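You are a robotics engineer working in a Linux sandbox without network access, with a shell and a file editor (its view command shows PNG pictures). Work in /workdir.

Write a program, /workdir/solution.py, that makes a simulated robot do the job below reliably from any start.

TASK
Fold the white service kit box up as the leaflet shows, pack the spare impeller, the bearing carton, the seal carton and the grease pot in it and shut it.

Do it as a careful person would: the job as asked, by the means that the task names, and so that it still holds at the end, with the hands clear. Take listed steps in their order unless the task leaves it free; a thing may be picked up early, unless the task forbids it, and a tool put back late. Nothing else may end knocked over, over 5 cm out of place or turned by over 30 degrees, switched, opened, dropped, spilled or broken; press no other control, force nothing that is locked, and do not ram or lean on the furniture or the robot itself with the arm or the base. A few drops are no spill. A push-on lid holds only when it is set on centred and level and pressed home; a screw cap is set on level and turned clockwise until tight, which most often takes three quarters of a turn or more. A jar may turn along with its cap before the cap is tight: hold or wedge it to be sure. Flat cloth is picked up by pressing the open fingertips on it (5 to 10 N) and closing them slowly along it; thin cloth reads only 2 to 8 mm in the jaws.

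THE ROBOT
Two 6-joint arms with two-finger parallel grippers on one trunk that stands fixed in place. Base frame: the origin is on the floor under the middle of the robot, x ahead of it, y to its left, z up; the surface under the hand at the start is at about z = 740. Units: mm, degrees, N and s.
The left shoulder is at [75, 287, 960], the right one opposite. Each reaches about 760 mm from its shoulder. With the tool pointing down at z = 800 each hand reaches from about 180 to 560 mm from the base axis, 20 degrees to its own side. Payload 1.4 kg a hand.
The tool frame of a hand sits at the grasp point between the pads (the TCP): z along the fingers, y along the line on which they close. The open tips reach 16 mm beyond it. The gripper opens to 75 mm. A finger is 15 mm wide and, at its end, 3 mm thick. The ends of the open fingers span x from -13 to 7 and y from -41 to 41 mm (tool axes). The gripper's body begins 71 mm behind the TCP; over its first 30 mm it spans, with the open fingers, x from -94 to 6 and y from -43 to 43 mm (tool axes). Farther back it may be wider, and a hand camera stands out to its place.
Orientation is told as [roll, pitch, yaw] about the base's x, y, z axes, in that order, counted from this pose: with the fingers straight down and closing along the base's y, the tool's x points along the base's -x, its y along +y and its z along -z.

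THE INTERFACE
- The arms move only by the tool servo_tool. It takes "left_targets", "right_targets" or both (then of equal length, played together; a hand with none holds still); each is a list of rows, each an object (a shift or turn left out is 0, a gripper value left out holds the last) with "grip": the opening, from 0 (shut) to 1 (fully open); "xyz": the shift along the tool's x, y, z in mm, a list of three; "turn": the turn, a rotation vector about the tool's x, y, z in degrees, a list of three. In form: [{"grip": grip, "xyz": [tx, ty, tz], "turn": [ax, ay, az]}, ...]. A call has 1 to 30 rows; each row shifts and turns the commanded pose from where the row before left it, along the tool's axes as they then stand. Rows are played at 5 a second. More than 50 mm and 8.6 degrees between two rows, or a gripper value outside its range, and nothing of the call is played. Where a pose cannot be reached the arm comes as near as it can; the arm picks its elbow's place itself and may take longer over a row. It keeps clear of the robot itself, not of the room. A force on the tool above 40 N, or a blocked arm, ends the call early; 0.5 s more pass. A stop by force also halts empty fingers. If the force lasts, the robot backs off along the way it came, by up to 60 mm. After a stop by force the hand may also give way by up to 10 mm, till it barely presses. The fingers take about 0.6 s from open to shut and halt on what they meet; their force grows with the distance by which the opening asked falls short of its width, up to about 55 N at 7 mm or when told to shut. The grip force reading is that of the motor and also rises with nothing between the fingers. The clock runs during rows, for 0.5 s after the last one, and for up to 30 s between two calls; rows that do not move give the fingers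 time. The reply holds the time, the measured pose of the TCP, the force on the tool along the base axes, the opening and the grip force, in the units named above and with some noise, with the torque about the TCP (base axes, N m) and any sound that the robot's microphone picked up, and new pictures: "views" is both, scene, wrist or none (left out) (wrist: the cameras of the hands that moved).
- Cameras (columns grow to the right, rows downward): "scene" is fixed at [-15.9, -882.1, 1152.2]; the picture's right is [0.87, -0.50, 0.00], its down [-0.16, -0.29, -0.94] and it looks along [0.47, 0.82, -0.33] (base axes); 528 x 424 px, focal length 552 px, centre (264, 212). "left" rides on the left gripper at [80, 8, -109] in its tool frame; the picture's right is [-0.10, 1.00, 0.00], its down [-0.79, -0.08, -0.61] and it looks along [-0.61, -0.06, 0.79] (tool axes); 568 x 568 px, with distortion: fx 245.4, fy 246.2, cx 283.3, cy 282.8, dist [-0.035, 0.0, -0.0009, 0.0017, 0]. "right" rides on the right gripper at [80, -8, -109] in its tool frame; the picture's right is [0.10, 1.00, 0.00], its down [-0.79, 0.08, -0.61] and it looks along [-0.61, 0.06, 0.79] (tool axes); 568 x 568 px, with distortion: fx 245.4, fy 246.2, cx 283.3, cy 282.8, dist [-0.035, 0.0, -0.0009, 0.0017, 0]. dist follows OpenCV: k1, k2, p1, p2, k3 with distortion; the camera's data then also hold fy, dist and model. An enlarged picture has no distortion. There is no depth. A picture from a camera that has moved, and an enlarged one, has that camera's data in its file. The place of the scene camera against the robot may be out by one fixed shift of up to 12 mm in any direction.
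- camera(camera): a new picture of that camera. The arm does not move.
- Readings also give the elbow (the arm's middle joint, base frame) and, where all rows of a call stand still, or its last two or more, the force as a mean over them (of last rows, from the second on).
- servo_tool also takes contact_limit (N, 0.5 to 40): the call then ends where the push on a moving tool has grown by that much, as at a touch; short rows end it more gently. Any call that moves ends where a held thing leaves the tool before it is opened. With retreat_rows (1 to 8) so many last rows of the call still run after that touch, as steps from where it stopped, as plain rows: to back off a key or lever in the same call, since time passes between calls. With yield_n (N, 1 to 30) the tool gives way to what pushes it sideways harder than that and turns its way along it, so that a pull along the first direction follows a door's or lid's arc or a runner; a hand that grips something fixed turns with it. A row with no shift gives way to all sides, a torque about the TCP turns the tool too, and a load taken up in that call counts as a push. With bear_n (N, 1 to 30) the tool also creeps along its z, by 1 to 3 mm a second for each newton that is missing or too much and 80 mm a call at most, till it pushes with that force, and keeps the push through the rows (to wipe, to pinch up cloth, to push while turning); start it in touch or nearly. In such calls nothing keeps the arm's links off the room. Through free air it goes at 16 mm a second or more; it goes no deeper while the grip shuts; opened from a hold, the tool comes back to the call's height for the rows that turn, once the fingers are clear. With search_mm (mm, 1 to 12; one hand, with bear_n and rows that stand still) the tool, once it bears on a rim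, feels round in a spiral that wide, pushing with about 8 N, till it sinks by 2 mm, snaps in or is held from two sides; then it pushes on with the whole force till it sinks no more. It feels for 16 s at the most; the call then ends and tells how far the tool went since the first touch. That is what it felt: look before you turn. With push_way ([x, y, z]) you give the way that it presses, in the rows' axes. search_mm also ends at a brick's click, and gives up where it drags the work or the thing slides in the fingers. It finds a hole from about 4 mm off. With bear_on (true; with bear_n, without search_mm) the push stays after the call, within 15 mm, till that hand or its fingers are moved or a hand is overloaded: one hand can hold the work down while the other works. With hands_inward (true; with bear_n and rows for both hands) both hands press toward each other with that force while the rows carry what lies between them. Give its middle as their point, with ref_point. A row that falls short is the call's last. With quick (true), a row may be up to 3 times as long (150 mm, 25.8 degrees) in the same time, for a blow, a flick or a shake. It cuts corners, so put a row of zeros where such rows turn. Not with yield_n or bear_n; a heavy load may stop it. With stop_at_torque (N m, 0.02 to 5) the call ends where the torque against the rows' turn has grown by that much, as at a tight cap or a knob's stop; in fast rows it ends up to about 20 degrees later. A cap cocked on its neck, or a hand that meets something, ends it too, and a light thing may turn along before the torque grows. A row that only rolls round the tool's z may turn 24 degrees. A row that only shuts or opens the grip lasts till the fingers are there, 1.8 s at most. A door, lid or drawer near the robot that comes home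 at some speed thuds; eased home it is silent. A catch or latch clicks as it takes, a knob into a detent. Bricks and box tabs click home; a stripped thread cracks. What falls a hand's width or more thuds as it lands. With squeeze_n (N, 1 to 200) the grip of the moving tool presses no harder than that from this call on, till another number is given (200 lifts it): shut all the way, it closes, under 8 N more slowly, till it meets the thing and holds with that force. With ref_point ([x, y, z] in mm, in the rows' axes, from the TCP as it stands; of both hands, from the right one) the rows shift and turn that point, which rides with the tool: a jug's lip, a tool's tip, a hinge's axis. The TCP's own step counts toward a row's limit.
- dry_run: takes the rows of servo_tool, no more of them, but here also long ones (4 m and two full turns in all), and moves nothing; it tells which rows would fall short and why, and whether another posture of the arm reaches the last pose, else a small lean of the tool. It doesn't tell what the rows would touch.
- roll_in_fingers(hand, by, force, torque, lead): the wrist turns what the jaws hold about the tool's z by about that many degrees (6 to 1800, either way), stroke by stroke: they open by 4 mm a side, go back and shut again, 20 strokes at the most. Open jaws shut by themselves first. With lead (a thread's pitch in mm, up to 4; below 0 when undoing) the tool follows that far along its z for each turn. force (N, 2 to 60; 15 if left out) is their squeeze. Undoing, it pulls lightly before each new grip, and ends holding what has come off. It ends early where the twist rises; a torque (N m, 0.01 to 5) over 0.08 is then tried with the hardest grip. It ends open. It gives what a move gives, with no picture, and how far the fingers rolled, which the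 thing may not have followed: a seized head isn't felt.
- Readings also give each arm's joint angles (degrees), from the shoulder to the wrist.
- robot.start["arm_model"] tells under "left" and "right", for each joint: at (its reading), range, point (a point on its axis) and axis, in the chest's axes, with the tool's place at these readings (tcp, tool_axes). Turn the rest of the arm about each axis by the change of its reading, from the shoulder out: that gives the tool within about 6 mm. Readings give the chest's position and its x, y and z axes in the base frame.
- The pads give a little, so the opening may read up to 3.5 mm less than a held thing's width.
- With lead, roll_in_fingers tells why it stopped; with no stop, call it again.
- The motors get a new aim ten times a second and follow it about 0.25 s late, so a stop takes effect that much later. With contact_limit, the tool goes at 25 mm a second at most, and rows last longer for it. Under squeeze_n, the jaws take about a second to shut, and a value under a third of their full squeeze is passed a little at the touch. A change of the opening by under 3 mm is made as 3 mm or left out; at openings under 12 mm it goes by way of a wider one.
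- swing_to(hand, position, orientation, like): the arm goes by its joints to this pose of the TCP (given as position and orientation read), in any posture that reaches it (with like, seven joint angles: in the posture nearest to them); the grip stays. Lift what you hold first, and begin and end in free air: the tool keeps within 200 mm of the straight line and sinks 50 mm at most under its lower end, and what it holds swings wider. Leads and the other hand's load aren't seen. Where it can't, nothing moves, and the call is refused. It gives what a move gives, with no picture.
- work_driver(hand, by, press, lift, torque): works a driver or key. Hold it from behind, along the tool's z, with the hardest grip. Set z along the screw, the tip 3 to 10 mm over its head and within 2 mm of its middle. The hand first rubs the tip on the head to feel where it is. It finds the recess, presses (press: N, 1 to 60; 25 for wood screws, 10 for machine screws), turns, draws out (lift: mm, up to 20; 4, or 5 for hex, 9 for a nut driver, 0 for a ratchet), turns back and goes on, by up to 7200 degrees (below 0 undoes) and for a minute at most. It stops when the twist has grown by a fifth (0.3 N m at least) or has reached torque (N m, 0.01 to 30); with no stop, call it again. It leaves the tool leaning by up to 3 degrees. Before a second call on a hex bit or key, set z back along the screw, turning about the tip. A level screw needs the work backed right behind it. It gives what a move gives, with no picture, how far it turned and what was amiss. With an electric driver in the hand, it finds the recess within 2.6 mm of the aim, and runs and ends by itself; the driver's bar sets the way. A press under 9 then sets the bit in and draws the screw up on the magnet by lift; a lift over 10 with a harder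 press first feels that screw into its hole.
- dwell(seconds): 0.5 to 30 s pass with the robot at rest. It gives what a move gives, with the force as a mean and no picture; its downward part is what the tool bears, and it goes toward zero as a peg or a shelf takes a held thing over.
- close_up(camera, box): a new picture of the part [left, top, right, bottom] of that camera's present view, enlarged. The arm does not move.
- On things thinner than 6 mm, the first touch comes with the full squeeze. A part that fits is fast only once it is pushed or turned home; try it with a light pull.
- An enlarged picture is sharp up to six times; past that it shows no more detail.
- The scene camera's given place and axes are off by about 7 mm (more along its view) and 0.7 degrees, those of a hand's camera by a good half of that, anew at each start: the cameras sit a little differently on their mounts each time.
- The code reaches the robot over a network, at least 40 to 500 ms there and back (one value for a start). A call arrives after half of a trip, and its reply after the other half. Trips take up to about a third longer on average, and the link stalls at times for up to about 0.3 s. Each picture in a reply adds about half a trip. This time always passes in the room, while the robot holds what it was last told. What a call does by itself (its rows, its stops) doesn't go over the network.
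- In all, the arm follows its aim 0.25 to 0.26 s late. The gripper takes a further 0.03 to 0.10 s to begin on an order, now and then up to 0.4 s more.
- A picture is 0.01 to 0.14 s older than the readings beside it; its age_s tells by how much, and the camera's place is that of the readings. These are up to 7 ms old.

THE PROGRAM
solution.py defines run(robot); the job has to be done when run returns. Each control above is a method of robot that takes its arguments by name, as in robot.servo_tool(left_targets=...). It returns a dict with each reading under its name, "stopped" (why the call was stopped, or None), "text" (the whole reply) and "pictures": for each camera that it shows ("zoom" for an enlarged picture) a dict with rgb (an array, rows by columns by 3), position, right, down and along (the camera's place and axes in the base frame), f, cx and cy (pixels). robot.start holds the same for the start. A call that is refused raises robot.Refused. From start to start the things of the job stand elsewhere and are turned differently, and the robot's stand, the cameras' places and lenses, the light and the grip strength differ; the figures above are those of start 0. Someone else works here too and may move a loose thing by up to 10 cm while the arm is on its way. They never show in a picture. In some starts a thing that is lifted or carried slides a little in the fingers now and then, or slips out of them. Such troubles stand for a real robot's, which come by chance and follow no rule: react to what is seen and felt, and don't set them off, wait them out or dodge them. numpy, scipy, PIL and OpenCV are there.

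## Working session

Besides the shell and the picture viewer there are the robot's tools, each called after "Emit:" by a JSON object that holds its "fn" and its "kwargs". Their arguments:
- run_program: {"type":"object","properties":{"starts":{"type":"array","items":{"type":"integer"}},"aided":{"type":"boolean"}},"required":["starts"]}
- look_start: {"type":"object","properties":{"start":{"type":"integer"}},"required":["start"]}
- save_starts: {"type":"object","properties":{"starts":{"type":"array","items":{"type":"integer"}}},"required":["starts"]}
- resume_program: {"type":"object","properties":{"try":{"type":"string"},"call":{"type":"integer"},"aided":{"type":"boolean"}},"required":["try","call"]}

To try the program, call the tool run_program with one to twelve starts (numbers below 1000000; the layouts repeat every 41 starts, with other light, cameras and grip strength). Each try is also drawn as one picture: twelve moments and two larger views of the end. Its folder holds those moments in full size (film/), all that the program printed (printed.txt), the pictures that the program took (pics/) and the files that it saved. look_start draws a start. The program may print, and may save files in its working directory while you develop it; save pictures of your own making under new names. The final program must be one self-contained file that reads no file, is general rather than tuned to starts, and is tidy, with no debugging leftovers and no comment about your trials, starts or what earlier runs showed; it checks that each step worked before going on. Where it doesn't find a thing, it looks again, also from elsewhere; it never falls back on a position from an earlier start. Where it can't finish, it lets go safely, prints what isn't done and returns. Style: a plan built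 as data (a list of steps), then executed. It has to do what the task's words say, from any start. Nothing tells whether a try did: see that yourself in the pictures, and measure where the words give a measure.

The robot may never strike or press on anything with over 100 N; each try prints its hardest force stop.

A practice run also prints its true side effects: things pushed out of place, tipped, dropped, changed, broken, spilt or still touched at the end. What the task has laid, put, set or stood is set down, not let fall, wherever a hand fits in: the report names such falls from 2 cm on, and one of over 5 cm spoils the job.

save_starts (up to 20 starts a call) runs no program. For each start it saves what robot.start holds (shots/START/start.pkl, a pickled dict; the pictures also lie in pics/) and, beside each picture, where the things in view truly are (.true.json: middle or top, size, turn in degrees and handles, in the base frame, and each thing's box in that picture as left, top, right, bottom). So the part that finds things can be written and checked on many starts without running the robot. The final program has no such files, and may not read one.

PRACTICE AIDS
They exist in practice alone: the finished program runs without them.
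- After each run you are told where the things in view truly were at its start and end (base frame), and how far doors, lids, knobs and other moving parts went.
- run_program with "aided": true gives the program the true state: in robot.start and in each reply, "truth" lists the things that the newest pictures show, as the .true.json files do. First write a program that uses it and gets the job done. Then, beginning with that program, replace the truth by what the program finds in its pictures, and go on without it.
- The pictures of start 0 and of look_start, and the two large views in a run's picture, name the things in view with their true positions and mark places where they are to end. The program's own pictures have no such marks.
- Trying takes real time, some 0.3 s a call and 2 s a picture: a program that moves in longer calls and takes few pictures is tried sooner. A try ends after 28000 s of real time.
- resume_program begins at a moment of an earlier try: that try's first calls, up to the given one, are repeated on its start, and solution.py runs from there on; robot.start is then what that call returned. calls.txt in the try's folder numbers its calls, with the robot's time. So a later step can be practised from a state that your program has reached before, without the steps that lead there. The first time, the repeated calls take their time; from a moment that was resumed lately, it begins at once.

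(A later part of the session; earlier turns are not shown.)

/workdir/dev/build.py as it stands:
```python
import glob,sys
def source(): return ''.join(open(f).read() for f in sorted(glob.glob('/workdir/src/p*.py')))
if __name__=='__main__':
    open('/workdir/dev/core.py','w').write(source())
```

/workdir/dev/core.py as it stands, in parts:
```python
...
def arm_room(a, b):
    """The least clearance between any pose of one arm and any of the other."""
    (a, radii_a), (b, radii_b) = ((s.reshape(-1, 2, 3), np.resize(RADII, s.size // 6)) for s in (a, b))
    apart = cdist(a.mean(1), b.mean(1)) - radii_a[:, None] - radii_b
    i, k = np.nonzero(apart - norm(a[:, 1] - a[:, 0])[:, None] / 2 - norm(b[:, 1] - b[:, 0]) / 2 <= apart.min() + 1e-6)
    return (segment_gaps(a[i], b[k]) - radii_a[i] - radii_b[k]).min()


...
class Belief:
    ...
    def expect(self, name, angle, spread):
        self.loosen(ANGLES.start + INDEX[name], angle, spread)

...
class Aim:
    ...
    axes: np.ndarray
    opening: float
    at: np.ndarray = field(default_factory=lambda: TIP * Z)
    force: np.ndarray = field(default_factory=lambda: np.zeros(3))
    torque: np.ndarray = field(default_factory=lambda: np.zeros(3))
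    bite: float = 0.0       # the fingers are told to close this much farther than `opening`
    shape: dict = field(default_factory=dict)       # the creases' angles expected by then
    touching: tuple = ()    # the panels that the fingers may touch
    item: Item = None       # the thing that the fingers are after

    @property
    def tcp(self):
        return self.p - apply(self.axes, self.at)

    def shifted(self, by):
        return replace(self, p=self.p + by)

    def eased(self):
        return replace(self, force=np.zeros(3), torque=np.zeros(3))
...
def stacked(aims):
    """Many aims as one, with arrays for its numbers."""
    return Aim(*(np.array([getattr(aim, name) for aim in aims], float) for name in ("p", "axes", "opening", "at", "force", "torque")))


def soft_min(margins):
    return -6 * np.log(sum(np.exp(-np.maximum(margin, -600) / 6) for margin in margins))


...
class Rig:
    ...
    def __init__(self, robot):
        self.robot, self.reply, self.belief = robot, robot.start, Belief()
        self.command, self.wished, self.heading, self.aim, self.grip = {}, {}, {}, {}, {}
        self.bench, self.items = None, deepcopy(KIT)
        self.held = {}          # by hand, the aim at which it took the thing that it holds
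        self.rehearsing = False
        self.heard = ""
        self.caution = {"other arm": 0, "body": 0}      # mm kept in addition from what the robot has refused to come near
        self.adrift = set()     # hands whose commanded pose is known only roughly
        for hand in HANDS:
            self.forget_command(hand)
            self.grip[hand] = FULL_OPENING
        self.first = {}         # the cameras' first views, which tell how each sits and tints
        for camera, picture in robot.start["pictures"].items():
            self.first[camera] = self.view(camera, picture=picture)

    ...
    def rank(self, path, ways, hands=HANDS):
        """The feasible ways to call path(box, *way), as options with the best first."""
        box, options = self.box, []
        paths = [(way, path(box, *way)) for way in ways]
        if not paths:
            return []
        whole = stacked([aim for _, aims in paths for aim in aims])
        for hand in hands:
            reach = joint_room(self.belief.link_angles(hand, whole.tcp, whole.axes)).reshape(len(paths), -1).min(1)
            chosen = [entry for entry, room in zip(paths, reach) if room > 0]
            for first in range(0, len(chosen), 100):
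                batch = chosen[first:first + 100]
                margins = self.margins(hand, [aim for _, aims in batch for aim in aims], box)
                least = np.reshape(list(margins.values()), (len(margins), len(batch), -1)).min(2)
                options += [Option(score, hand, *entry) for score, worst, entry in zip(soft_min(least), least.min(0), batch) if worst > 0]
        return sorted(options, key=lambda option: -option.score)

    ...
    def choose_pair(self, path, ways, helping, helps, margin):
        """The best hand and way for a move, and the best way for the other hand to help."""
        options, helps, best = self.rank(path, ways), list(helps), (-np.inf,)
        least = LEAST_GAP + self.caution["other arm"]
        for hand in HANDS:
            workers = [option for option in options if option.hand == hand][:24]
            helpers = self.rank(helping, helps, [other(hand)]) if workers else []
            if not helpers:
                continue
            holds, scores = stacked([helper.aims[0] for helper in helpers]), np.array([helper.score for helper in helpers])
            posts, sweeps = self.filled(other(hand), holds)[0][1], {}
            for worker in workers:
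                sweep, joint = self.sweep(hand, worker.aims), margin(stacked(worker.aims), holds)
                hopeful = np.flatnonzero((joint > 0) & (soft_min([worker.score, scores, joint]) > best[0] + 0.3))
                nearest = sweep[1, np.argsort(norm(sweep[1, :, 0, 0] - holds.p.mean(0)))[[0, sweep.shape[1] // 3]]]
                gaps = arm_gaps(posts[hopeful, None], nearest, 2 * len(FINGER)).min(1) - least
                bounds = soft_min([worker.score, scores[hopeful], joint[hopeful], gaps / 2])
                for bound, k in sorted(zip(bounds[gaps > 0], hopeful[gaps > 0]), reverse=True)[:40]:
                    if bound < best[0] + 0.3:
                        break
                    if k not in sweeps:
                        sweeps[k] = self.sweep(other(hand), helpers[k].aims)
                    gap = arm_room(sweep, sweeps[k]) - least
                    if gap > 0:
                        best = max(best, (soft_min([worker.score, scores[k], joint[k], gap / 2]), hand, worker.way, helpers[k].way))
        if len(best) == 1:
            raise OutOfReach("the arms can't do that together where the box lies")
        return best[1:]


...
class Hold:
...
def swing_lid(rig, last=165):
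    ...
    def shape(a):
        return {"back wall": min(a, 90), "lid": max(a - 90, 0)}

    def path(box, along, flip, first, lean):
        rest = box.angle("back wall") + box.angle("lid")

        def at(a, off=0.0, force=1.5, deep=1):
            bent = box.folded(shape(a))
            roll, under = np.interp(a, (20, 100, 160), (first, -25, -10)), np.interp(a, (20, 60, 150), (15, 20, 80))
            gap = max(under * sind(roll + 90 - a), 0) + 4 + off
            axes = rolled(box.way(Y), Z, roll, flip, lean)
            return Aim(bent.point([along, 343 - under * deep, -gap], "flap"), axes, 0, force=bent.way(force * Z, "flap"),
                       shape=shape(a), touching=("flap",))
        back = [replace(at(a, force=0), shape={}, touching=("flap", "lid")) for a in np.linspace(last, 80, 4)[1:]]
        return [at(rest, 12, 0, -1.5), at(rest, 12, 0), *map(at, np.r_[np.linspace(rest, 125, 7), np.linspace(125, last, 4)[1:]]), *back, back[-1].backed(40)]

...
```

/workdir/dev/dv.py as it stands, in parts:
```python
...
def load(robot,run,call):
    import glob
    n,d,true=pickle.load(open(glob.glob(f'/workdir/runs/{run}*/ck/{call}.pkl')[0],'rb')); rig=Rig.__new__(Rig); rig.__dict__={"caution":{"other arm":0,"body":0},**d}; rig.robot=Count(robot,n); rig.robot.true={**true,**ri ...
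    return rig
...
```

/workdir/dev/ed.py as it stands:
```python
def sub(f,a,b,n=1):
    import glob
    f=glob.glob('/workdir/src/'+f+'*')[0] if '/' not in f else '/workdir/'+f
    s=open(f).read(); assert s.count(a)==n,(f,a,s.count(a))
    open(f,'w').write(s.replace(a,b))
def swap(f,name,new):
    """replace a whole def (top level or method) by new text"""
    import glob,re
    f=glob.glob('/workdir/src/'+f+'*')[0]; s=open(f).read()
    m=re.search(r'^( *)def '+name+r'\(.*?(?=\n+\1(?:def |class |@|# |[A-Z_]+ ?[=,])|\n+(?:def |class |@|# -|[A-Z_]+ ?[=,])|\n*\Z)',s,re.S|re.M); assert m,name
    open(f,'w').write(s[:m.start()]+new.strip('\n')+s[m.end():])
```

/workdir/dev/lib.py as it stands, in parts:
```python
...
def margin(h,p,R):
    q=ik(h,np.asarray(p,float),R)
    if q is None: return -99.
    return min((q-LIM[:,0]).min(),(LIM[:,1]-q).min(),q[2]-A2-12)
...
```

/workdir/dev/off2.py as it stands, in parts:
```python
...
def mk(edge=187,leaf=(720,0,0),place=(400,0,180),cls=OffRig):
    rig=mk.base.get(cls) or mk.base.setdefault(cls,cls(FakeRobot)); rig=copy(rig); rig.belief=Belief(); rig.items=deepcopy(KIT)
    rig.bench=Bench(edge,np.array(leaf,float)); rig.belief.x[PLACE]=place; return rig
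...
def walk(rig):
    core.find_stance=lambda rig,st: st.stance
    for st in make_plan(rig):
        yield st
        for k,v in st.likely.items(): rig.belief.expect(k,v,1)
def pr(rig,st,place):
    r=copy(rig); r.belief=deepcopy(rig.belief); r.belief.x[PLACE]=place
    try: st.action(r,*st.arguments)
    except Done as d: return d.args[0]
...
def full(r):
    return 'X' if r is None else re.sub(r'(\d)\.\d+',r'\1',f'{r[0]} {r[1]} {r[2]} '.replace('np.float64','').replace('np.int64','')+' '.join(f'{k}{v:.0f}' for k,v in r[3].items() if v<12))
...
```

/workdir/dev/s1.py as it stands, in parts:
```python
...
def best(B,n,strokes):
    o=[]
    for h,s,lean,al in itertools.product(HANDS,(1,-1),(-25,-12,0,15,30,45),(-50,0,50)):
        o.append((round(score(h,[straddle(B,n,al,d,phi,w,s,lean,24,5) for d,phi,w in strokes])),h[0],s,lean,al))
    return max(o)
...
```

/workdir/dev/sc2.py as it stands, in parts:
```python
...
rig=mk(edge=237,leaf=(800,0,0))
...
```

```bash
cd /workdir; grep -h ODD runs/080_start{1,19,29,4}/log.txt | grep -v "left the tool" | cut -c1-330; dev/seg 080_start19 158 172 150;  dev/seg 080_start4 199 212 150; python3 - <<'EOF'
import pickle
s=pickle.load(open('/workdir/shots/0/start.pkl','rb'))
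print([j['range'] for j in s['arm_model']['left']['joints']] if 'joints' in s['arm_model']['left'] else s['arm_model']['left'])
EOF
```

```text
ODD 104 None ['left hand out of reach, approached as far as the arm can: row 25 (row 25: the arm would meet the other arm; short by 5.0 mm and 2.0 degrees)']
ODD 105 None ['left hand out of reach, approached as far as the arm can: row 1 (row 1: the arm would meet the other arm; short by 26.0 mm and 7.0 degrees)']
ODD 106 None ['left hand out of reach, approached as far as the arm can: row 1 (row 1: the arm would meet the other arm; short by 25.0 mm and 7.0 degrees)']
ODD 171 None ['left hand out of reach, approached as far as the arm can: row 1 (row 1: the arm would meet the other arm; short by 4.0 mm and 0.0 degrees)']
ODD 120 stopped in row 6 (right hand): the force on the tool passed its limit at 40 N (the readings are from after the stop); the commanded pose is now the measured one []
ODD 235 None ['left hand out of reach, approached as far as the arm can: row 3 (row 3: the arm would meet the other arm; short by 5.0 mm and 1.0 degrees)']
ODD 211 None ['left hand out of reach, approached as far as the arm can: row 2 (row 2: the arm would meet the other arm; short by 3.0 mm and 0.0 degrees)']
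158la r@-4,60,10 e3,0,-3 F-1,0,-0 w0/44
159la r@-4,60,1 e3,0,-2 F-1,1,-4 w0/45
160la r@-3,58,1 e0,-2,0 F1,-1,-21 w0/44
162fo l@-156,-50,13 e2,0,1 F0,0,-0 w0/44
163fo l@-149,-53,0 e1,-3,-4 F5,-1,-0 w0/43
164tr l@-142,-54,11 e3,-5,-3 F7,-2,2 w0/43 LS=35
165tr l@-134,-56,19 e7,-9,-6 r-1,-2,1 F7,-1,3 w0/43 LS=47
166tr l@-125,-57,25 e11,-14,-11 r-2,-3,1 F6,0,3 w0/43 LS=59
167tr l@-119,-55,34 e12,-18,-11 r-3,-4,1 F5,1,2 w0/43 LS=66
168tr l@-112,-54,40 e10,-21,-10 r-3,-3,1 F7,1,3 w0/43 LS=75
169tr l@-95,-54,43 e15,-23,-11 r-4,-4,1 F6,3,0 w0/43 LS=94
170tr l@-93,-52,43 e11,-24,-10 r-4,-4,1 F6,2,1 w0/44 LS=96
ODD 171 None ['left hand out of reach, approached as far as the arm can: row 1 (row 1: the arm would meet the other arm; short by 4.0 mm and 0.0 degre
171tr l@-93,-46,45 e0,0,0 F5,2,1 w0/44
SAYS 171 fold the left side up: a move fell short
172le l@-110,-47,48 e-17,-1,3 r0,3,0 F-1,2,0 w0/43 r@-3,60,1 e0,2,-0 F-1,-1,-1 w0/45 box374,26,741,-171,0 LS=77
199la r@2,-60,2 e-4,0,-1 F0,0,-3 w0/40
200la r@2,-58,2 e0,2,0 F0,-1,-16 w0/40
202fo l@153,44,10 e-5,-6,-3 F0,-1,-2 w0/43
203fo l@148,47,0 e-2,-3,-4 F-3,1,1 w0/44
204tr l@143,47,9 e-2,-2,-6 F-7,1,1 w0/44 RS=32
205tr l@132,54,16 e-9,2,-12 r1,2,1 F-7,2,2 w0/44 box380,-30,741,2,0 RS=42
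206tr l@118,61,21 e-19,13,-20 r3,5,1 F-5,0,2 w0/43 box376,-29,741,5,0 RS=50
207tr l@107,41,54 e-29,0,1 r2,6,0 F-1,-1,0 w0/44 RS=23
208tr l@102,48,34 e-33,1,-9 r3,6,-0 F-5,2,1 w0/44
209tr l@86,56,37 e-43,8,-14 r3,8,0 F-2,1,0 w0/44
210tr l@76,55,34 e-43,10,-17 r4,9,1 F-3,1,1 w0/44
ODD 211 None ['left hand out of reach, approached as far as the arm can: row 2 (row 2: the arm would meet the other arm; short by 3.0 mm and 0.0 degre
211tr l@77,49,37 e0,0,0 F-4,1,0 w0/44
SAYS 211 fold the right side up: a move fell short
212le l@80,48,37 e3,-1,1 F3,-2,-1 w0/43 r@-4,-57,2 e0,-2,1 F0,1,-1 w0/40
{'at': [40.24, 8.91, 0.0, 89.31, 81.56, 89.41, 39.44], 'range': [[-148.0, 173.0], [-88.0, 118.0], [0.0, 0.0], [2.0, 175.0], [-88.0, 88.0], [2.0, 178.0], [-118.0, 118.0]], 'point': [[60.0, 300.0, -40.9], [75.3, 287.1, 0.0], [75.3, 287.1, 0.0], [106.4, 260.7, 260.8], [298.1, 98.5, 285.2], [328.5, 72.8, 211.4], [298.2, 97.9, 175.9]], 'axis': [[0.0, 0.0, -1.0], [0.646, 0.7633, 0.0], [0.0, 0.0, 0.0], [0.646, 0.7633, 0.0], [0.646, 0.7633, 0.0], [0.7633, -0.646, 0.0039], [0.0037, 0.0104, 0.9999]], 'slides': [False, False, False, False, False, False, False], 'tcp': [253.7, 97.2, 45.1], 'tool_axes': [[-0.9999, 0.014, 0.0035], [0.0139, 0.9998, -0.0105], [-0.0037, -0.0104, -0.9999]]}
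```

```bash
cd /workdir; cat dev/sc2.py; cat dev/ck.py | head -20; grep -E "^(SEEN|  pair|  choose|STEP|SAYS)" runs/080_start38/log.txt | awk '/fold the back wall/{f=1} f' | head -16 | cut -c1-140
```

```text
"""sc2.py STEP xs ys yaws : margins of a plan step over stances"""
from off2 import *
rig=mk(edge=237,leaf=(800,0,0))
for i,st in enumerate(walk(rig)):
    if i==int(sys.argv[1]): break
print(st.name,st.stance)
for x in eval(sys.argv[2]):
  for yaw in eval(sys.argv[4]): print(x,yaw,*[br(pr(rig,st,(x,y,yaw))) for y in eval(sys.argv[3])],flush=True)
"""offline rig from a checkpoint"""
from fake import *
import fake
def ck(run,call,cls=FRig):
    n,d,true=pickle.load(open(glob.glob(f'/workdir/runs/{run}/ck/{call}.pkl')[0],'rb')); rig=cls.__new__(cls); rig.__dict__={"caution":{"other arm":0,"body":0},**d}; rig.robot=FR(0); rig.robot.start=rig.reply; return rig
NM=[f'f{i}' for i in range(8)]+['pa0','pa1','pa2','motor','bracket','cam','J5','J4','fore','upper']
class Near(FRig):
    def play(s,poses,rows_per_call,persist=0,**o):
        n=len(next(iter(poses.values())))
        C={h:arm_capsules(h,np.array([joints_for(h,p,a) for p,a,g in poses[h]] if h in poses else [joints_for(h,*s.command[h])]*n),np.array([g for p,a,g in poses[h]]) if h in poses else np.full(n,s.opening(h))) for h in HANDS}
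        a,b=C['left'],C['right']; G=segment_gaps(a[:,:,None],b[:,None])-RADII[:,None]-RADII; w=who()
        if G.min()<40:
            k=np.unravel_index(G.argmin(),G.shape)[0]; o=np.argsort(G[k].ravel())[:3]; print(w,f'row{k+1}/{n}',*[f'{NM[i//18]}-{NM[i%18]}:{G[k].ravel()[i]:.0f}' for i in o])
        for h in poses:
            s.command[h]=poses[h][-1][:2]
            if body_room(C[h]).min()<15:
                k=body_room(C[h]).argmin(); x=C[h][k][:-2,:,0]-RADII[:-2,None]; i=x.min(1).argmin(); print(w,h,'body',body_room(C[h]).round(),NM[i],C[h][k][i].round().tolist())
STEP 438 fold the back wall up
  choose ('left', (96.5, -30, 1, -30))
SEEN 450 t956 s0.77 IW=99/86 WT=80/85 @390,13,24 d-3,0,-0
  choose ('left', (96.5, -30, 1, -30))
SEEN 462 t973 s0.80 IW=99/86 WT=80/85 @389,10,24 d-2,1,-1
  choose ('left', (96.5, -30, 1, -30))
SEEN 474 t990 s0.79 IW=99/86 WT=80/85 @390,12,24 d-3,0,-1
  choose ('left', (96.5, -30, 1, -30))
SEEN 486 t1007 s0.76 IW=99/86 WT=80/84 @391,11,24 d-3,3,-0
  choose ('left', (96.5, -30, 1, -30))
SEEN 498 t1024 s0.75 IW=99/87 @390,9,24 d-3,3,-0
  choose ('left', (96.5, -30, 1, -30))
SEEN 510 t1041 s0.81 IW=99/87 @392,10,24 d-3,1,0
  pair ('left', (45, 1, -40, 0), ((-45, -40), 315, -0.2, 0.8))
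SEEN 532 t1085 s0.85 BW=48 IW=95/87 LID=37 @408,-32,15 d-2,0,-1
STEP 532 fold the right wing in
```

```bash
cd /workdir/dev; cat off2.py; export OMP_NUM_THREADS=1; python3 sc2.py 11 '[365,385,405,425]' '[-20,15,50]' '[150,162,175,188]'
```

```text
"""offline feasibility scans"""
import sys; sys.path.insert(0,'/workdir/dev')
from core import *
import core,pickle,time
np.set_printoptions(precision=1,suppress=True,linewidth=170)
class Done(Exception): pass
class FakeRobot:
    start=pickle.load(open('/workdir/shots/0/start.pkl','rb'))
def least(s,hand,aims): return {k:float(v.min()) for k,v in s.margins(hand,aims,s.box).items()}
class OffRig(Rig):
    def choose(s,path,ways):
        b=s.rank(path,ways); raise Done((b[0].score,b[0].hand,b[0].way,least(s,b[0].hand,b[0].aims)) if b else None)
    def choose_pair(s,path,ways,helping,helps,m):
        try: h,w,hp=Rig.choose_pair(s,path,ways,helping,helps,m)
        except Trouble: raise Done(None)
        a=path(s.box,*w); b=helping(s.box,*hp); gap=arm_room(s.sweep(h,a),s.sweep(other(h),b))-LEAST_GAP
        d={**least(s,h,a),**{'H'+k:v for k,v in least(s,other(h),b).items()},'gap':gap/2,'twist':float(m(stacked(a),stacked(b[:1]))[0])}
        raise Done((soft_min(d.values()),h,(w,hp),d))
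def mk(edge=187,leaf=(720,0,0),place=(400,0,180),cls=OffRig):
    rig=mk.base.get(cls) or mk.base.setdefault(cls,cls(FakeRobot)); rig=copy(rig); rig.belief=Belief(); rig.items=deepcopy(KIT)
    rig.bench=Bench(edge,np.array(leaf,float)); rig.belief.x[PLACE]=place; return rig
mk.base={}
def walk(rig):
    core.find_stance=lambda rig,st: st.stance
    for st in make_plan(rig):
        yield st
        for k,v in st.likely.items(): rig.belief.expect(k,v,1)
def pr(rig,st,place):
    r=copy(rig); r.belief=deepcopy(rig.belief); r.belief.x[PLACE]=place
    try: st.action(r,*st.arguments)
    except Done as d: return d.args[0]
def br(r):
    if r is None: return 'X'.ljust(8)
    k=min(r[3],key=r[3].get); return f'{r[1][0]}{r[3][k]:.0f}{k[:4]}'.ljust(8)
def full(r):
    return 'X' if r is None else re.sub(r'(\d)\.\d+',r'\1',f'{r[0]} {r[1]} {r[2]} '.replace('np.float64','').replace('np.int64','')+' '.join(f'{k}{v:.0f}' for k,v in r[3].items() if v<12))
class Dg(OffRig):
    def one(s,path,ways,hands):
        out=[]
        for hand in hands:
            best=None
            for w in ways:
                m=s.margins(hand,path(s.box,*w),s.box); sc=soft_min(v.min() for v in m.values())
                if best is None or sc>best[0]: best=(round(sc),hand[0],w,{k:(round(v.min()),int(v.argmin())) for k,v in m.items() if v.min()<10})
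            out.append(best)
        return out
    def choose(s,path,ways): raise Done(s.one(path,list(ways),HANDS))
    def choose_pair(s,path,ways,helping,helps,m): raise Done(s.one(path,list(ways),HANDS)+['H']+s.one(helping,list(helps)[::3],HANDS))
def dg(place,angles,f,*a,**k):
    rig=mk(place=place,cls=Dg,**k)
    for n,v in angles.items(): rig.belief.expect(n,v,1)
    try: f(rig,*a)
    except Done as d: print(place,str(d.args[0]).replace('np.float64',''))
def pb(place,angles,f,*a,**k):
    rig=mk(place=place,**k)
    for n,v in angles.items(): rig.belief.expect(n,v,1)
    try: f(rig,*a)
    except Done as d: return d.args[0]
if __name__=='__main__':
    rig=mk(edge=int(sys.argv[2]) if len(sys.argv)>2 else 187); which=eval(sys.argv[1])
    for i,st in enumerate(walk(rig)):
        if st.stance is None or i not in which: continue
        t0=time.time(); print(i,st.name[:24].ljust(24),*[br(pr(rig,st,np.add(st.stance,(dx,0,0)))) for dx in (-40,-20,0,20,40,75)],st.stance[0],f'{(time.time()-t0)/6:.1f}s',flush=True)
fold the back wall up (375, 15, 162)
365 150 r1join   X        X       
365 162 r1gap    r1gap    r1gap   
365 175 X        X        X       
365 188 r2body   r1body   X       
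385 150 r1body   X        X       
385 162 r1gap    r1gap    r1gap   
385 175 X        X        X       
385 188 r5gap    r3gap    r3gap   
405 150 r2Hcar   r2Hcar   X       
405 162 r1gap    r1gap    X       
405 175 r1Hlag   X        X       
405 188 r5gap    r3gap    r3gap   
425 150 r2Hcar   r2Hcar   X       
425 162 r1gap    X        X       
425 175 r4gap    r3gap    X       
425 188 r5gap    r3gap    r3gap   
```

```bash
cd /workdir; dev/seg 080_start9 440 468 140; dev/seg 080_start23 398 415 140
```

```text
440ti l@91,-51,61 e-4,1,1 F-1,-1,1 w30/0 box369,11,747,162,3 BW=20 LID=-1
442tr r@-15,344,261 e2,-1,1 F-1,1,2 w74/0
443tr l@181,-262,261 e-1,2,1 F1,1,-1 w74/0
SEEN 455 t908 s0.39 BW=20/0 LID=-1 RFE=90/94 @369,11,162 d2,2,-0 tilt3
SAYS 455 lift the back wall: the box can't be made out
456le l@179,-260,261 e-2,1,0 F1,2,-1 w74/0 r@-15,345,264 e0,1,2 F1,-1,1 w74/0
457le r@-14,345,265 e1,0,1 F0,1,2 w74/0
458le l@176,-258,261 e-2,2,-0 F-1,1,-1 w74/0
  pair ('left', ('right side', -15, -1, 55), (((-14.9), (110.4)), 90, -0.2, 0.4))
459tr l@97,-50,57 e2,2,-3 F0,1,-0 w30/0
LOOK 460 0.19
SAYS 460 lift the back wall: the box is not where it was
461le l@98,-50,55 e1,0,-2 F0,0,-1 w30/0 r@-15,346,267 e0,0,2 F0,1,1 w74/0
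462le r@-15,346,269 e0,0,2 F1,0,1 w74/0
463le l@98,-50,53 e1,0,-2 F-1,-1,-1 w44/0
464le l@94,-85,95 e-3,1,-0 F-1,0,2 w44/0
465tr r@-18,347,259 e-1,2,-1 F0,-1,-0 w74/0
SEEN 409 t998 s0.42 BW=21/0 LID=-1 WT=89/84 @369,-13,18 d4,-2,-0 tilt4
SAYS 409 lift the back wall: the box can't be made out
410le l@12,350,265 e-1,1,2 F0,1,2 w74/0 r@-185,-261,263 e-2,1,-0 F-2,-2,2 w75/0
411le l@10,351,267 e-2,1,2 F-1,1,0 w74/0
412le r@-186,-261,265 e-1,1,0 F0,0,1 w75/0
  pair ('right', ('left side', -15, -1, 55), (((14.9), (110.4)), 270, -0.2, -0.4))
413tr r@-96,-54,58 e0,-2,-3 F0,0,-1 w31/0 RBE=90
LOOK 414 0.25
SAYS 414 lift the back wall: the box is not where it was
415le l@8,352,269 e-2,1,1 F1,1,1 w74/0 r@-97,-53,55 e-1,0,-3 F0,-1,-1 w31/0
```

```bash
cd /workdir/dev; cat > /tmp/e1.py <<'EOF'
from ed import *
sub('p3','''    item: Item = None       # the thing that the fingers are after
''','''    item: Item = None       # the thing that the fingers are after
    alone: bool = False     # whether the other hand has left by then
''')
sub('p3','''        self.rehearsing = False
''','''        self.rehearsing = False
        self.spare = -2.0       # the least margin with which a way of doing a thing is taken
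''')
sub('p3','''if room > 0]
            for first''','''if room > self.spare]
            for first''')
sub('p3','''batch) if worst > 0]''','''batch)
                            if worst > self.spare]''')
sub('p3','''                sweep, joint = self.sweep(hand, worker.aims), margin(stacked(worker.aims), holds)
                hopeful = np.flatnonzero((joint > 0) & (soft_min([worker.score, scores, joint]) > best[0] + 0.3))''','''                helped = [aim for aim in worker.aims if not aim.alone]
                sweep, joint = self.sweep(hand, helped), margin(stacked(helped), holds)
                hopeful = np.flatnonzero((joint > self.spare) & (soft_min([worker.score, scores, joint]) > best[0] + 0.3))''')
sub('p3','''sorted(zip(bounds[gaps > 0], hopeful[gaps > 0]), reverse=True)[:40]:''','''sorted(zip(bounds[gaps > self.spare], hopeful[gaps > self.spare]), reverse=True)[:40]:''')
sub('p3','''                    if gap > 0:''','''                    if gap > self.spare:''')
sub('p4','''                       shape=shape(a), touching=("flap",))
''','''                       shape=shape(a), touching=("flap",), alone=a > 125)
''')
sub('p4','''shape={}, touching=("flap", "lid")) for''','''shape={}, touching=("flap", "lid"), alone=True) for''')
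sub('dev/off2.py','gap=arm_room(s.sweep(h,a),','gap=arm_room(s.sweep(h,[x for x in a if not x.alone]),')
sub('dev/off2.py',"for k,v in st.likely.items(): rig.belief.expect(k,v,1)","for k,v in st.likely.items(): rig.belief.expect(k,v,1)")
EOF
PYTHONPATH=. python3 /tmp/e1.py; cd ..; python3 dev/build.py; cd dev; export OMP_NUM_THREADS=1; (python3 sc2.py 11 '[380,400,420,440]' '[-20,15,50]' '[168,178,188,198]' > /tmp/f1 & python3 sc2.py 10 '[380,400,420,440]' '[-20,15,50]' '[168,178,188,198]' > /tmp/f2; wait); paste /tmp/f1 /tmp/f2
```

```text
fold the back wall up (375, 15, 162)	lift the back wall (375, 15, 162)
380 168 r10Hcar  r10Hcar  r9gap   	380 168 l3gap    l3gap    l1Hlag  
380 178 r6Hcar   r11Hcar  r11gap  	380 178 X        X        X       
380 188 r11Hlag  r12gap   r11gap  	380 188 X        X        X       
380 198 r12Hlag  r13gap   r13gap  	380 198 X        X        X       
400 168 r10Hcar  r10Hcar  r10Hcar 	400 168 l0gap    l1gap    l-1Hlag 
400 178 r6Hcar   r11Hcar  r10gap  	400 178 X        X        X       
400 188 r10Hlag  r13body  r13body 	400 188 X        X        X       
400 198 r10Hlag  r13gap   r13gap  	400 198 X        X        X       
420 168 r10Hcar  r10Hcar  r10Hcar 	420 168 l-2Hcar  l-1gap   X       
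420 178 r7Hlag   r11Hlag  r11Hcar 	420 178 X        X        X       
420 188 r9Hlag   r12Hlag  r14Hcar 	420 188 X        X        X       
420 198 r9Hlag   r12Hlag  r14Hcar 	420 198 X        X        X       
440 168 r9Hlag   r10Hcar  r10Hcar 	440 168 l-2Hcar  X        X       
440 178 r6Hlag   r9Hlag   r11Hcar 	440 178 X        X        X       
440 188 r8Hlag   r11Hlag  r14Hlag 	440 188 X        X        X       
440 198 r7Hlag   r13Hlag  r14Hlag 	440 198 X        X        X       
```

```bash
cd /workdir/dev; export OMP_NUM_THREADS=1; (python3 sc2.py 10 '[385,405,425,445]' '[-60,-20,20,60]' '[140,150,158,165]' > /tmp/f1 & python3 sc2.py 10 '[340,370,400,430]' '[-60,-20,20,60]' '[205,220,235,250]' > /tmp/f2; wait); paste /tmp/f1 /tmp/f2; python3 - <<'EOF'
from off2 import *
rig=mk(edge=237,leaf=(800,0,0))
for i,st in enumerate(walk(rig)):
    if i==10: break
print(full(pr(rig,st,(400,15,162)))); print(full(pr(rig,st,(420,15,155))))
EOF
```

```text
lift the back wall (375, 15, 162)	lift the back wall (375, 15, 162)
385 140 l3Hcar   l3Hcar   X        X       	340 205 X        X        X        X       
385 150 l5gap    l5gap    l2gap    l2gap   	340 220 X        X        X        l4Hlag  
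385 158 l5Hcar   l5Hcar   l0gap    l2gap   	340 235 X        X        l3Hlag   l1Hcar  
385 165 l4gap    l5gap    l5Hlag   l-1Hlag 	340 250 X        X        X        X       
405 140 l3Hcar   l3join   l0body   l0body  	370 205 X        X        X        X       
405 150 l3gap    l3gap    l-1gap   l-0gap  	370 220 X        X        X        X       
405 158 l5Hcar   l5Hcar   l4Hlag   l1gap   	370 235 X        X        X        X       
405 165 l1gap    l2gap    l3Hlag   X       	370 250 X        X        l3Hlag   l-2Hlag 
425 140 l3Hcar   l3Hcar   l3Hcar   l0Hlag  	400 205 X        X        X        X       
425 150 l5gap    l5Hlag   l-0Hcar  l-0gap  	400 220 X        X        X        X       
425 158 l4gap    l5Hcar   l2Hlag   l-0Hlag 	400 235 X        X        X        X       
425 165 l-0Hcar  l-0gap   l1Hlag   X       	400 250 X        X        X        X       
445 140 l2gap    l3gap    l3Hcar   l-1Hlag 	430 205 X        X        X        X       
445 150 l5gap    l2gap    l-0Hcar  X       	430 220 X        X        X        X       
445 158 l2gap    l5Hlag   l0Hlag   l-1Hlag 	430 235 X        X        X        X       
445 165 X        X        l-1Hlag  X       	430 250 X        X        X        X       
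-2 left (('right side', -15, -1, 55), (((-14), (110)), 90, -0, 0)) Hjoints9 Hlag5 Hcard8 gap7
-3 left (('right side', -15, -1, 55), (((-14), (110)), 270, -0, 0)) joints9 Hlag7 Hcard10 gap-0
```

```bash
cd /workdir; sed -i 's/cut -c1-${4:-130}/grep -v "^ODD.*left the tool" | cut -c1-${4:-130}/' dev/seg; dev/seg 080_start35 133 163 120 | grep -v -E "^[0-9]+tr .* w7[45]/0$"; dev/seg 080_start35 278 301 120| grep -v -E "^[0-9]+tr .* w7[45]/0$"; dev/seg 080_start38 88 112 120| grep -v -E "^[0-9]+tr .* w7[45]/0$"
```

```text
136tr l@50,-116,41 e0,4,-2 F-2,1,-0 w0/46
137tr r@2,219,42 e2,-1,-1 F0,0,-2 w0/46
139dr l@69,-114,3 e-9,0,-0 r0,2,-0 F8,1,-11 w0/45 r@-2,221,2 e2,1,-1 F-6,0,-13 w0/46 box422,41,741,179,0
140dr l@65,-113,65 e-4,2,2 F0,0,1 w0/46 r@-9,218,67 e-7,-3,5 r-1,2,-0 F0,0,1 w0/46
SEEN 144 t326 s0.96 @422,41,179 d7,-5,-0
  choose ('right', ((-49.7), 1))
147li r@86,52,13 e6,2,-0 F0,0,-1 w75/0
148li r@86,50,2 e6,0,-1 F-1,-2,-6 w75/0
149tr r@80,53,2 e-1,3,-1 F-2,-3,-2 w64/0 box425,41,741,180,0
150tr r@77,53,3 e-4,5,-1 F-1,-3,-1 w64/0 box428,41,741,179,0
151li r@78,52,2 e1,0,-1 F-1,1,-19 w64/0
152li r@78,52,2 e1,0,-1 F-2,2,-17 w62/9
153li r@78,52,2 e1,0,-1 F-3,1,-17 w62/9
154li r@76,52,1 e-1,-1,-2 F-5,-2,-16 w62/8 RS=10
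155li r@76,52,1 e-1,-1,-1 F-6,-3,-15 w62/6 RS=16
156li r@67,51,-2 e-10,-2,-5 F-4,-3,-15 w36/0 RS=4
157li r@68,51,-3 e-9,-2,-6 r-2,1,0 F-6,-2,-15 w35/0
158li r@78,52,45 e1,-1,2 F2,2,1 w75/0 box433,42,741,179,0
159li r@74,47,84 e-3,-6,6 F0,0,0 w75/0
SEEN 162 t366 s0.97 RS=4 @433,42,179 d7,-6,-1
  pair ('left', ((50, -120), 180, 0.1, 0.4), ((50, 220), 180, -0.2, 0))
278dr l@67,-112,65 e-4,4,2 F0,0,2 w0/45 r@66,219,65 e-3,-3,3 F0,0,1 w0/45
SEEN 282 t633 s0.98 @414,39,179 d6,-6,-1
  choose ('right', ((-49.7), 1))
285li r@87,51,13 e6,2,0 F0,-1,-1 w75/0
286li r@87,51,3 e7,1,-0 F1,0,-8 w75/0
287tr r@80,54,3 e0,5,0 F-1,-2,-0 w64/0 box416,39,742,179,0
288tr r@77,51,3 e-4,5,0 F-1,-2,-1 w64/0 box419,39,741,179,0
289li r@78,51,2 e1,-1,-1 F-1,2,-18 w63/0
290li r@78,51,2 e1,-1,-1 F-2,1,-18 w62/9
291li r@78,51,2 e1,-1,-1 F-3,1,-18 w62/9
292li r@76,50,2 e-1,-1,-1 F-4,-2,-16 w62/7 RS=13
293li r@77,50,1 e0,-2,-2 F-6,-1,-16 w56/7 box421,40,741,179,0 RS=19
294li r@78,49,0 e1,-2,-3 F-6,-2,-15 w50/8 box425,40,741,178,0 RS=20
295li r@78,49,-0 e1,-2,-4 F-7,-2,-14 w48/8 box427,40,741,179,0 RS=26
296li r@77,52,47 e0,1,4 F1,3,-0 w75/0 box431,39,741,179,0 RS=10
297li r@74,49,86 e-3,-2,7 F1,0,0 w75/0
SEEN 300 t674 s0.98 RS=10 @431,39,179 d6,-5,-1
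STEP 300 fold the right side up
  pair ('left', ((50, -120), 180, 0.1, 0.4), ((50, 220), 180, -0.2, 0))
88dr r@19,19,2 e1,-4,-1 F2,4,-14 w0/46 l@-102,348,1 e4,4,-2 F-4,4,-10 w0/46 box415,-27,742,-1,0
89dr r@26,20,64 e6,1,2 F1,0,1 w0/46 l@-97,348,62 e5,0,1 F0,-1,0 w0/46
SEEN 93 t194 s0.96 @415,-27,-1 d0,0,0
  choose ('right', ((-49.7), 1))
96li r@-81,-51,12 e0,-1,-1 F0,-1,-1 w75/0
97li r@-81,-53,3 e-1,-3,-0 F-1,0,-7 w75/0
98tr r@-81,-53,2 e-1,-3,-1 F1,2,-2 w64/0 box417,-27,742,0,0
99tr r@-79,-51,3 e1,-3,-1 F1,2,-0 w64/0 box419,-26,742,0,0
100li r@-79,-51,2 e0,0,-1 F0,-2,-20 w64/0
101li r@-80,-51,1 e0,0,-2 F2,-2,-20 w62/7
102li r@-80,-51,1 e0,0,-2 F3,-3,-20 w62/6
103li r@-78,-51,1 e2,0,-2 F5,1,-15 w60/9 box421,-25,741,0,0 LS=6
104li r@-77,-51,1 e2,0,-2 F7,1,-16 w59/7 LS=13
105li r@-73,-50,-1 e6,1,-4 F4,2,-14 w43/0 LS=1
106li r@-71,-51,-3 e8,0,-6 F7,2,-15 w36/0
107li r@-77,-51,45 e2,0,2 F-2,-2,-0 w75/0 box426,-25,741,1,0
108li r@-74,-47,82 e5,4,4 F0,1,0 w75/0
SEEN 111 t231 s0.96 LS=1 @426,-25,1 d-1,1,-0
  pair ('right', ((-50, -120), 180, -0.2, 0), ((-50, 220), 180, -0.2, 0))
```

```bash
cd /workdir; for s in 3 4 17 19 23 9 13; do echo "== $s"; grep -E "^[0-9]+ lift_edge" runs/080_start$s/log.txt | sed -n 4,9p | sed -E 's/^[0-9]+ lift_edge [lr]@//; s/ r-?[0-9],-?[0-9],-?[0-9]//; s/ e[-0-9,]+//; s/box[-0-9,]+//' | tr '\n' '|' | cut -c1-260; echo; done
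```

```text
== 3
73,53,2 F-5,1,-28 w63/6|73,53,2 F-5,1,-27 w63/6|72,53,1 F-6,-1,-17 w63/8 RS=6|71,53,1 F-7,-2,-17 w62/7 RS=14|71,53,1 F-7,-2,-16 w62/7 RS=21|71,53,1 F-8,-3,-18 w61/7 RS=30|

== 4
-74,-48,1 F7,1,-22 w62/10|-74,-48,1 F7,1,-21 w62/10|-72,-48,1 F6,1,-14 w62/8 LS=8|-72,-49,1 F7,1,-16 w61/7 LS=15|-73,-49,1 F7,2,-16 w57/10  LS=21|-65,-48,-2 F6,2,-15 w40/0  LS=8|

== 17
78,52,2 F-8,-1,-23 w63/6|78,52,2 F-7,0,-23 w63/7|76,51,2 F-6,-1,-17 w63/10 RS=7|76,52,2 F-7,-1,-17 w63/8 RS=14|75,52,2 F-7,-2,-18 w62/9  RS=22|75,52,2 F-7,-1,-18 w61/9 RS=31|

== 19
74,-49,3 F-7,-1,-22 w62/5|74,-49,2 F-8,0,-21 w61/12|72,-49,2 F-6,1,-16 w61/11 RS=7|73,-49,2 F-7,1,-16 w61/8 RS=14|73,-49,1 F-7,1,-17 w60/5 RS=22|74,-49,2 F-9,0,-17 w59/6 RS=30|

== 23
-77,-51,3 F8,0,-23 w63/7|-77,-51,3 F7,0,-23 w63/7|-75,-51,2 F6,2,-16 w63/10 LS=8|-75,-51,2 F7,1,-16 w63/9 LS=15|-76,-51,2 F6,2,-18 w62/10 LS=23|-77,-52,2 F7,2,-17 w60/9 LS=32|

== 9
83,53,2 F0,1,-19 w62/6|85,53,2 F-2,2,-20 w59/7|83,52,1 F-6,-2,-17 w59/6 RS=6|83,53,1 F-6,-2,-17 w57/10  RS=13|83,53,1 F-7,-2,-17 w57/7 RS=20|85,53,0 F-9,-3,-8 w52/6  RS=27|

== 13
76,0,1 F-6,2,-21 w63/7|76,0,1 F-5,2,-22 w63/7|73,-1,0 F-7,2,-16 w63/6 RS=7|73,-1,0 F-5,2,-16 w62/8 RS=14|73,-2,1 F-6,2,-16 w62/11 RS=22|74,-3,1 F-8,2,-15 w61/5 RS=31|
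```

```bash
cd /workdir; for s in 3 23 29; do echo "== $s"; awk '/STEP.*lift the (left|right) side/{n++} n==1' runs/080_start$s/log.txt | grep -E "^(  choose|[0-9]+ (lift_edge|track)|ODD)" | sed -E 's/^[0-9]+ (li|tr)[a-z_]+ /\1 /; s/ r-?[01],-?[01],-?[01] / /' | head -$((s==29?22:8)) | cut -c1-100; done; grep -h -A1 "choose" runs/080_start{4,17,19,9,13,27}/log.txt | grep -E "choose.*\(\(" | head -8 | tr '\n' ' '
```

```text
== 3
  choose ('right', ((-49.7), 1))
li r@82,52,9 e2,2,-4 F0,0,-1 w75/0
li r@83,49,2 e2,0,-1 F1,0,-8 w75/0
tr r@86,49,1 e6,-1,-2 F-4,-1,-3 w64/1
tr r@73,52,2 e-4,2,-2 F-1,-3,-0 w64/0 box418,30,741,167,0
li r@73,53,2 e0,0,-0 F-4,1,-27 w64/0
li r@73,53,2 e1,0,-0 F-5,1,-28 w63/6
li r@73,53,2 e1,0,-0 F-5,1,-27 w63/6
== 23
  choose ('right', ((-49.7), 1))
li r@-80,-50,13 e0,0,0 F0,0,-1 w75/0
li r@-81,-51,2 e-1,-1,-1 F1,0,-4 w75/0
tr r@-78,-50,3 e3,0,-0 F3,2,-1 w64/0 box419,-31,742,0,0
tr r@-77,-51,2 e5,-1,-1 F-1,-1,-1 w64/0
li r@-78,-51,2 e0,0,0 F7,0,-24 w64/0
li r@-77,-51,3 e1,0,1 F8,0,-23 w63/7
li r@-77,-51,3 e1,0,1 F7,0,-23 w63/7
== 29
  choose ('right', ((0.0), 1))
li r@-86,-3,10 e-6,-3,-3 F0,0,-2 w75/0
li r@-85,0,4 e-5,0,1 F0,0,-7 w74/0
tr r@-82,-1,3 e-2,-1,-0 F2,1,-2 w64/0
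tr r@-82,-1,3 e-3,-1,-0 F3,1,-3 w64/1
li r@-83,-1,3 e-1,0,0 F0,0,-19 w64/0
li r@-83,-1,3 e-1,-1,-0 F2,-1,-19 w62/8
li r@-83,-1,3 e-1,-1,0 F2,0,-18 w62/8
li r@-81,-1,2 e1,0,-0 F5,1,-16 w62/6 LS=7
li r@-74,0,0 e8,0,-3 F3,2,-15 w40/0 LS=0
li r@-74,0,-1 e8,0,-4 F5,1,-15 w36/0
li r@-75,-2,-3 e7,-1,-5 F6,2,-15 w36/0
li r@-81,-2,43 e1,-1,0 F-1,-1,-0 w75/0 box430,-34,741,0,0
li r@-77,3,82 e5,4,4 F1,0,1 w75/0
  choose ('right', ((-49.7), 1))
li r@-83,-53,11 e-2,-3,-2 F0,0,-0 w75/0
li r@-83,-52,5 e-2,-2,2 F0,1,-8 w75/0
tr r@-80,-53,3 e0,-4,0 F3,1,-3 w64/1 box432,-33,741,0,0
tr r@-80,-53,3 e0,-6,0 F2,3,-2 w64/0
li r@-81,-53,3 e-1,0,-0 F1,-1,-21 w64/0
li r@-82,-53,3 e-2,0,-0 F3,0,-19 w62/8
li r@-82,-53,3 e-2,0,-0 F3,-1,-19 w62/8
  choose ('right', ((-49.7), 1))   choose ('right', ((-49.7), 1))   choose ('right', ((-49.7), 1))   choose ('left', ((49.7), -1))   choose ('right', ((-49.7), 1))   choose ('left', ((0.0), -1))   choose ('left', ((49.7), -1))   choose ('left', ((49.7), -1)) 
```

```bash
cd /workdir; dev/seg 080_start29 117 122 140;  dev/seg 080_start23 317 324 140; dev/seg 080_start1 115 140 140 | grep -v -E "^[0-9]+tr .* w7[45]/0$" | head -24
```

```text
117li r@-82,-53,3 e-2,0,-0 F3,0,-19 w62/8
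118li r@-82,-53,3 e-2,0,-0 F3,-1,-19 w62/8
119li r@-79,-53,2 e1,0,-1 F5,3,-16 w62/7 LS=7
ODD 120 stopped in row 6 (right hand): the force on the tool passed its limit at 40 N (the readings are from after the stop); the commanded 
120li r@-112,-51,6 e0,0,0 F0,-2,-5 w58/0 box435,-32,741,1,0 LS=0
SAYS 120 lift the left side: stopped in row 6 (right hand): the force on the tool passed its limit at 40 N (the readings are from after the 
121le l@-144,349,256 e0,0,-0 F0,0,-1 w75/0 r@-110,-51,5 e2,1,-1 F-1,-1,-2 w40/0 box431,-34,741,0,0
122le l@-145,349,255 e0,0,-1 F0,0,-1 w75/0
317tr l@-12,65,76 e-1,-2,-3 F2,-1,-1 w0/44
318la l@-23,53,10 e-3,3,-3 F-1,0,-1 w0/44
319la l@-22,52,3 e-2,2,0 F-1,-2,-5 w0/44
320la l@-21,51,4 e1,-1,1 F0,1,-18 w0/44
ODD 322 stopped in row 5 (right hand): the force on the tool passed its limit at 40 N (the readings are from after the stop); the commanded 
322ro r@-14,-233,6 e0,0,0 F1,-2,-5 w58/0
SAYS 322 roll the front wall into its slots: stopped in row 5 (right hand): the force on the tool passed its limit at 40 N (the readings are
323le l@-24,50,4 e0,0,1 F0,-1,-4 w0/44 r@-14,-232,7 e0,1,0 F1,0,-8 w58/0
324le r@-14,-226,9 e0,6,2 F1,0,-8 w71/0
SEEN 115 t257 s0.96 LS=0 @371,32,178 d-13,-2,-0
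  pair ('left', ((50, -50), 90, -0.2, -0.4), ((0, 220), 270, 0.1, 0.4))
119tr l@52,-50,42 e2,0,-1 F1,-1,-0 w0/40
120tr r@3,221,40 e3,1,-3 F0,1,-2 w0/40
122dr l@50,-44,1 e-2,-3,-2 F-1,8,-13 w0/40 r@-24,225,1 e21,8,-2 r1,-5,-0 F-9,-1,-16 w0/40 box378,29,741,-178,0
123dr l@46,-43,64 e-4,1,3 F0,-1,2 w0/40 r@-33,222,64 e-9,-2,3 F0,0,2 w0/40
SEEN 127 t286 s0.99 @378,29,-178 d-14,-2,-0
  pair ('left', ((50, -120), 90, -0.2, 0), ((0, 220), 270, 0.1, 0.4))
131tr l@45,-115,45 e-5,5,2 F-1,1,-2 w0/36
132tr r@3,218,41 e3,-2,-2 F1,-1,-1 w0/37
134dr l@60,-116,2 e-2,2,-1 F5,1,-10 w0/36 r@-17,217,1 e6,2,-2 F-8,0,-12 w0/37 box378,32,742,-174,0
135dr l@53,-112,62 e-7,5,0 F0,0,2 w0/36 r@-25,216,65 e-8,-2,4 r0,2,0 F0,0,2 w0/36
SEEN 139 t313 s0.99 @378,32,-173 d-14,-2,-1
  pair ('left', ((0.0), -1, 12), (((33.4), (59.9)), 315, 0.4, 0))
```

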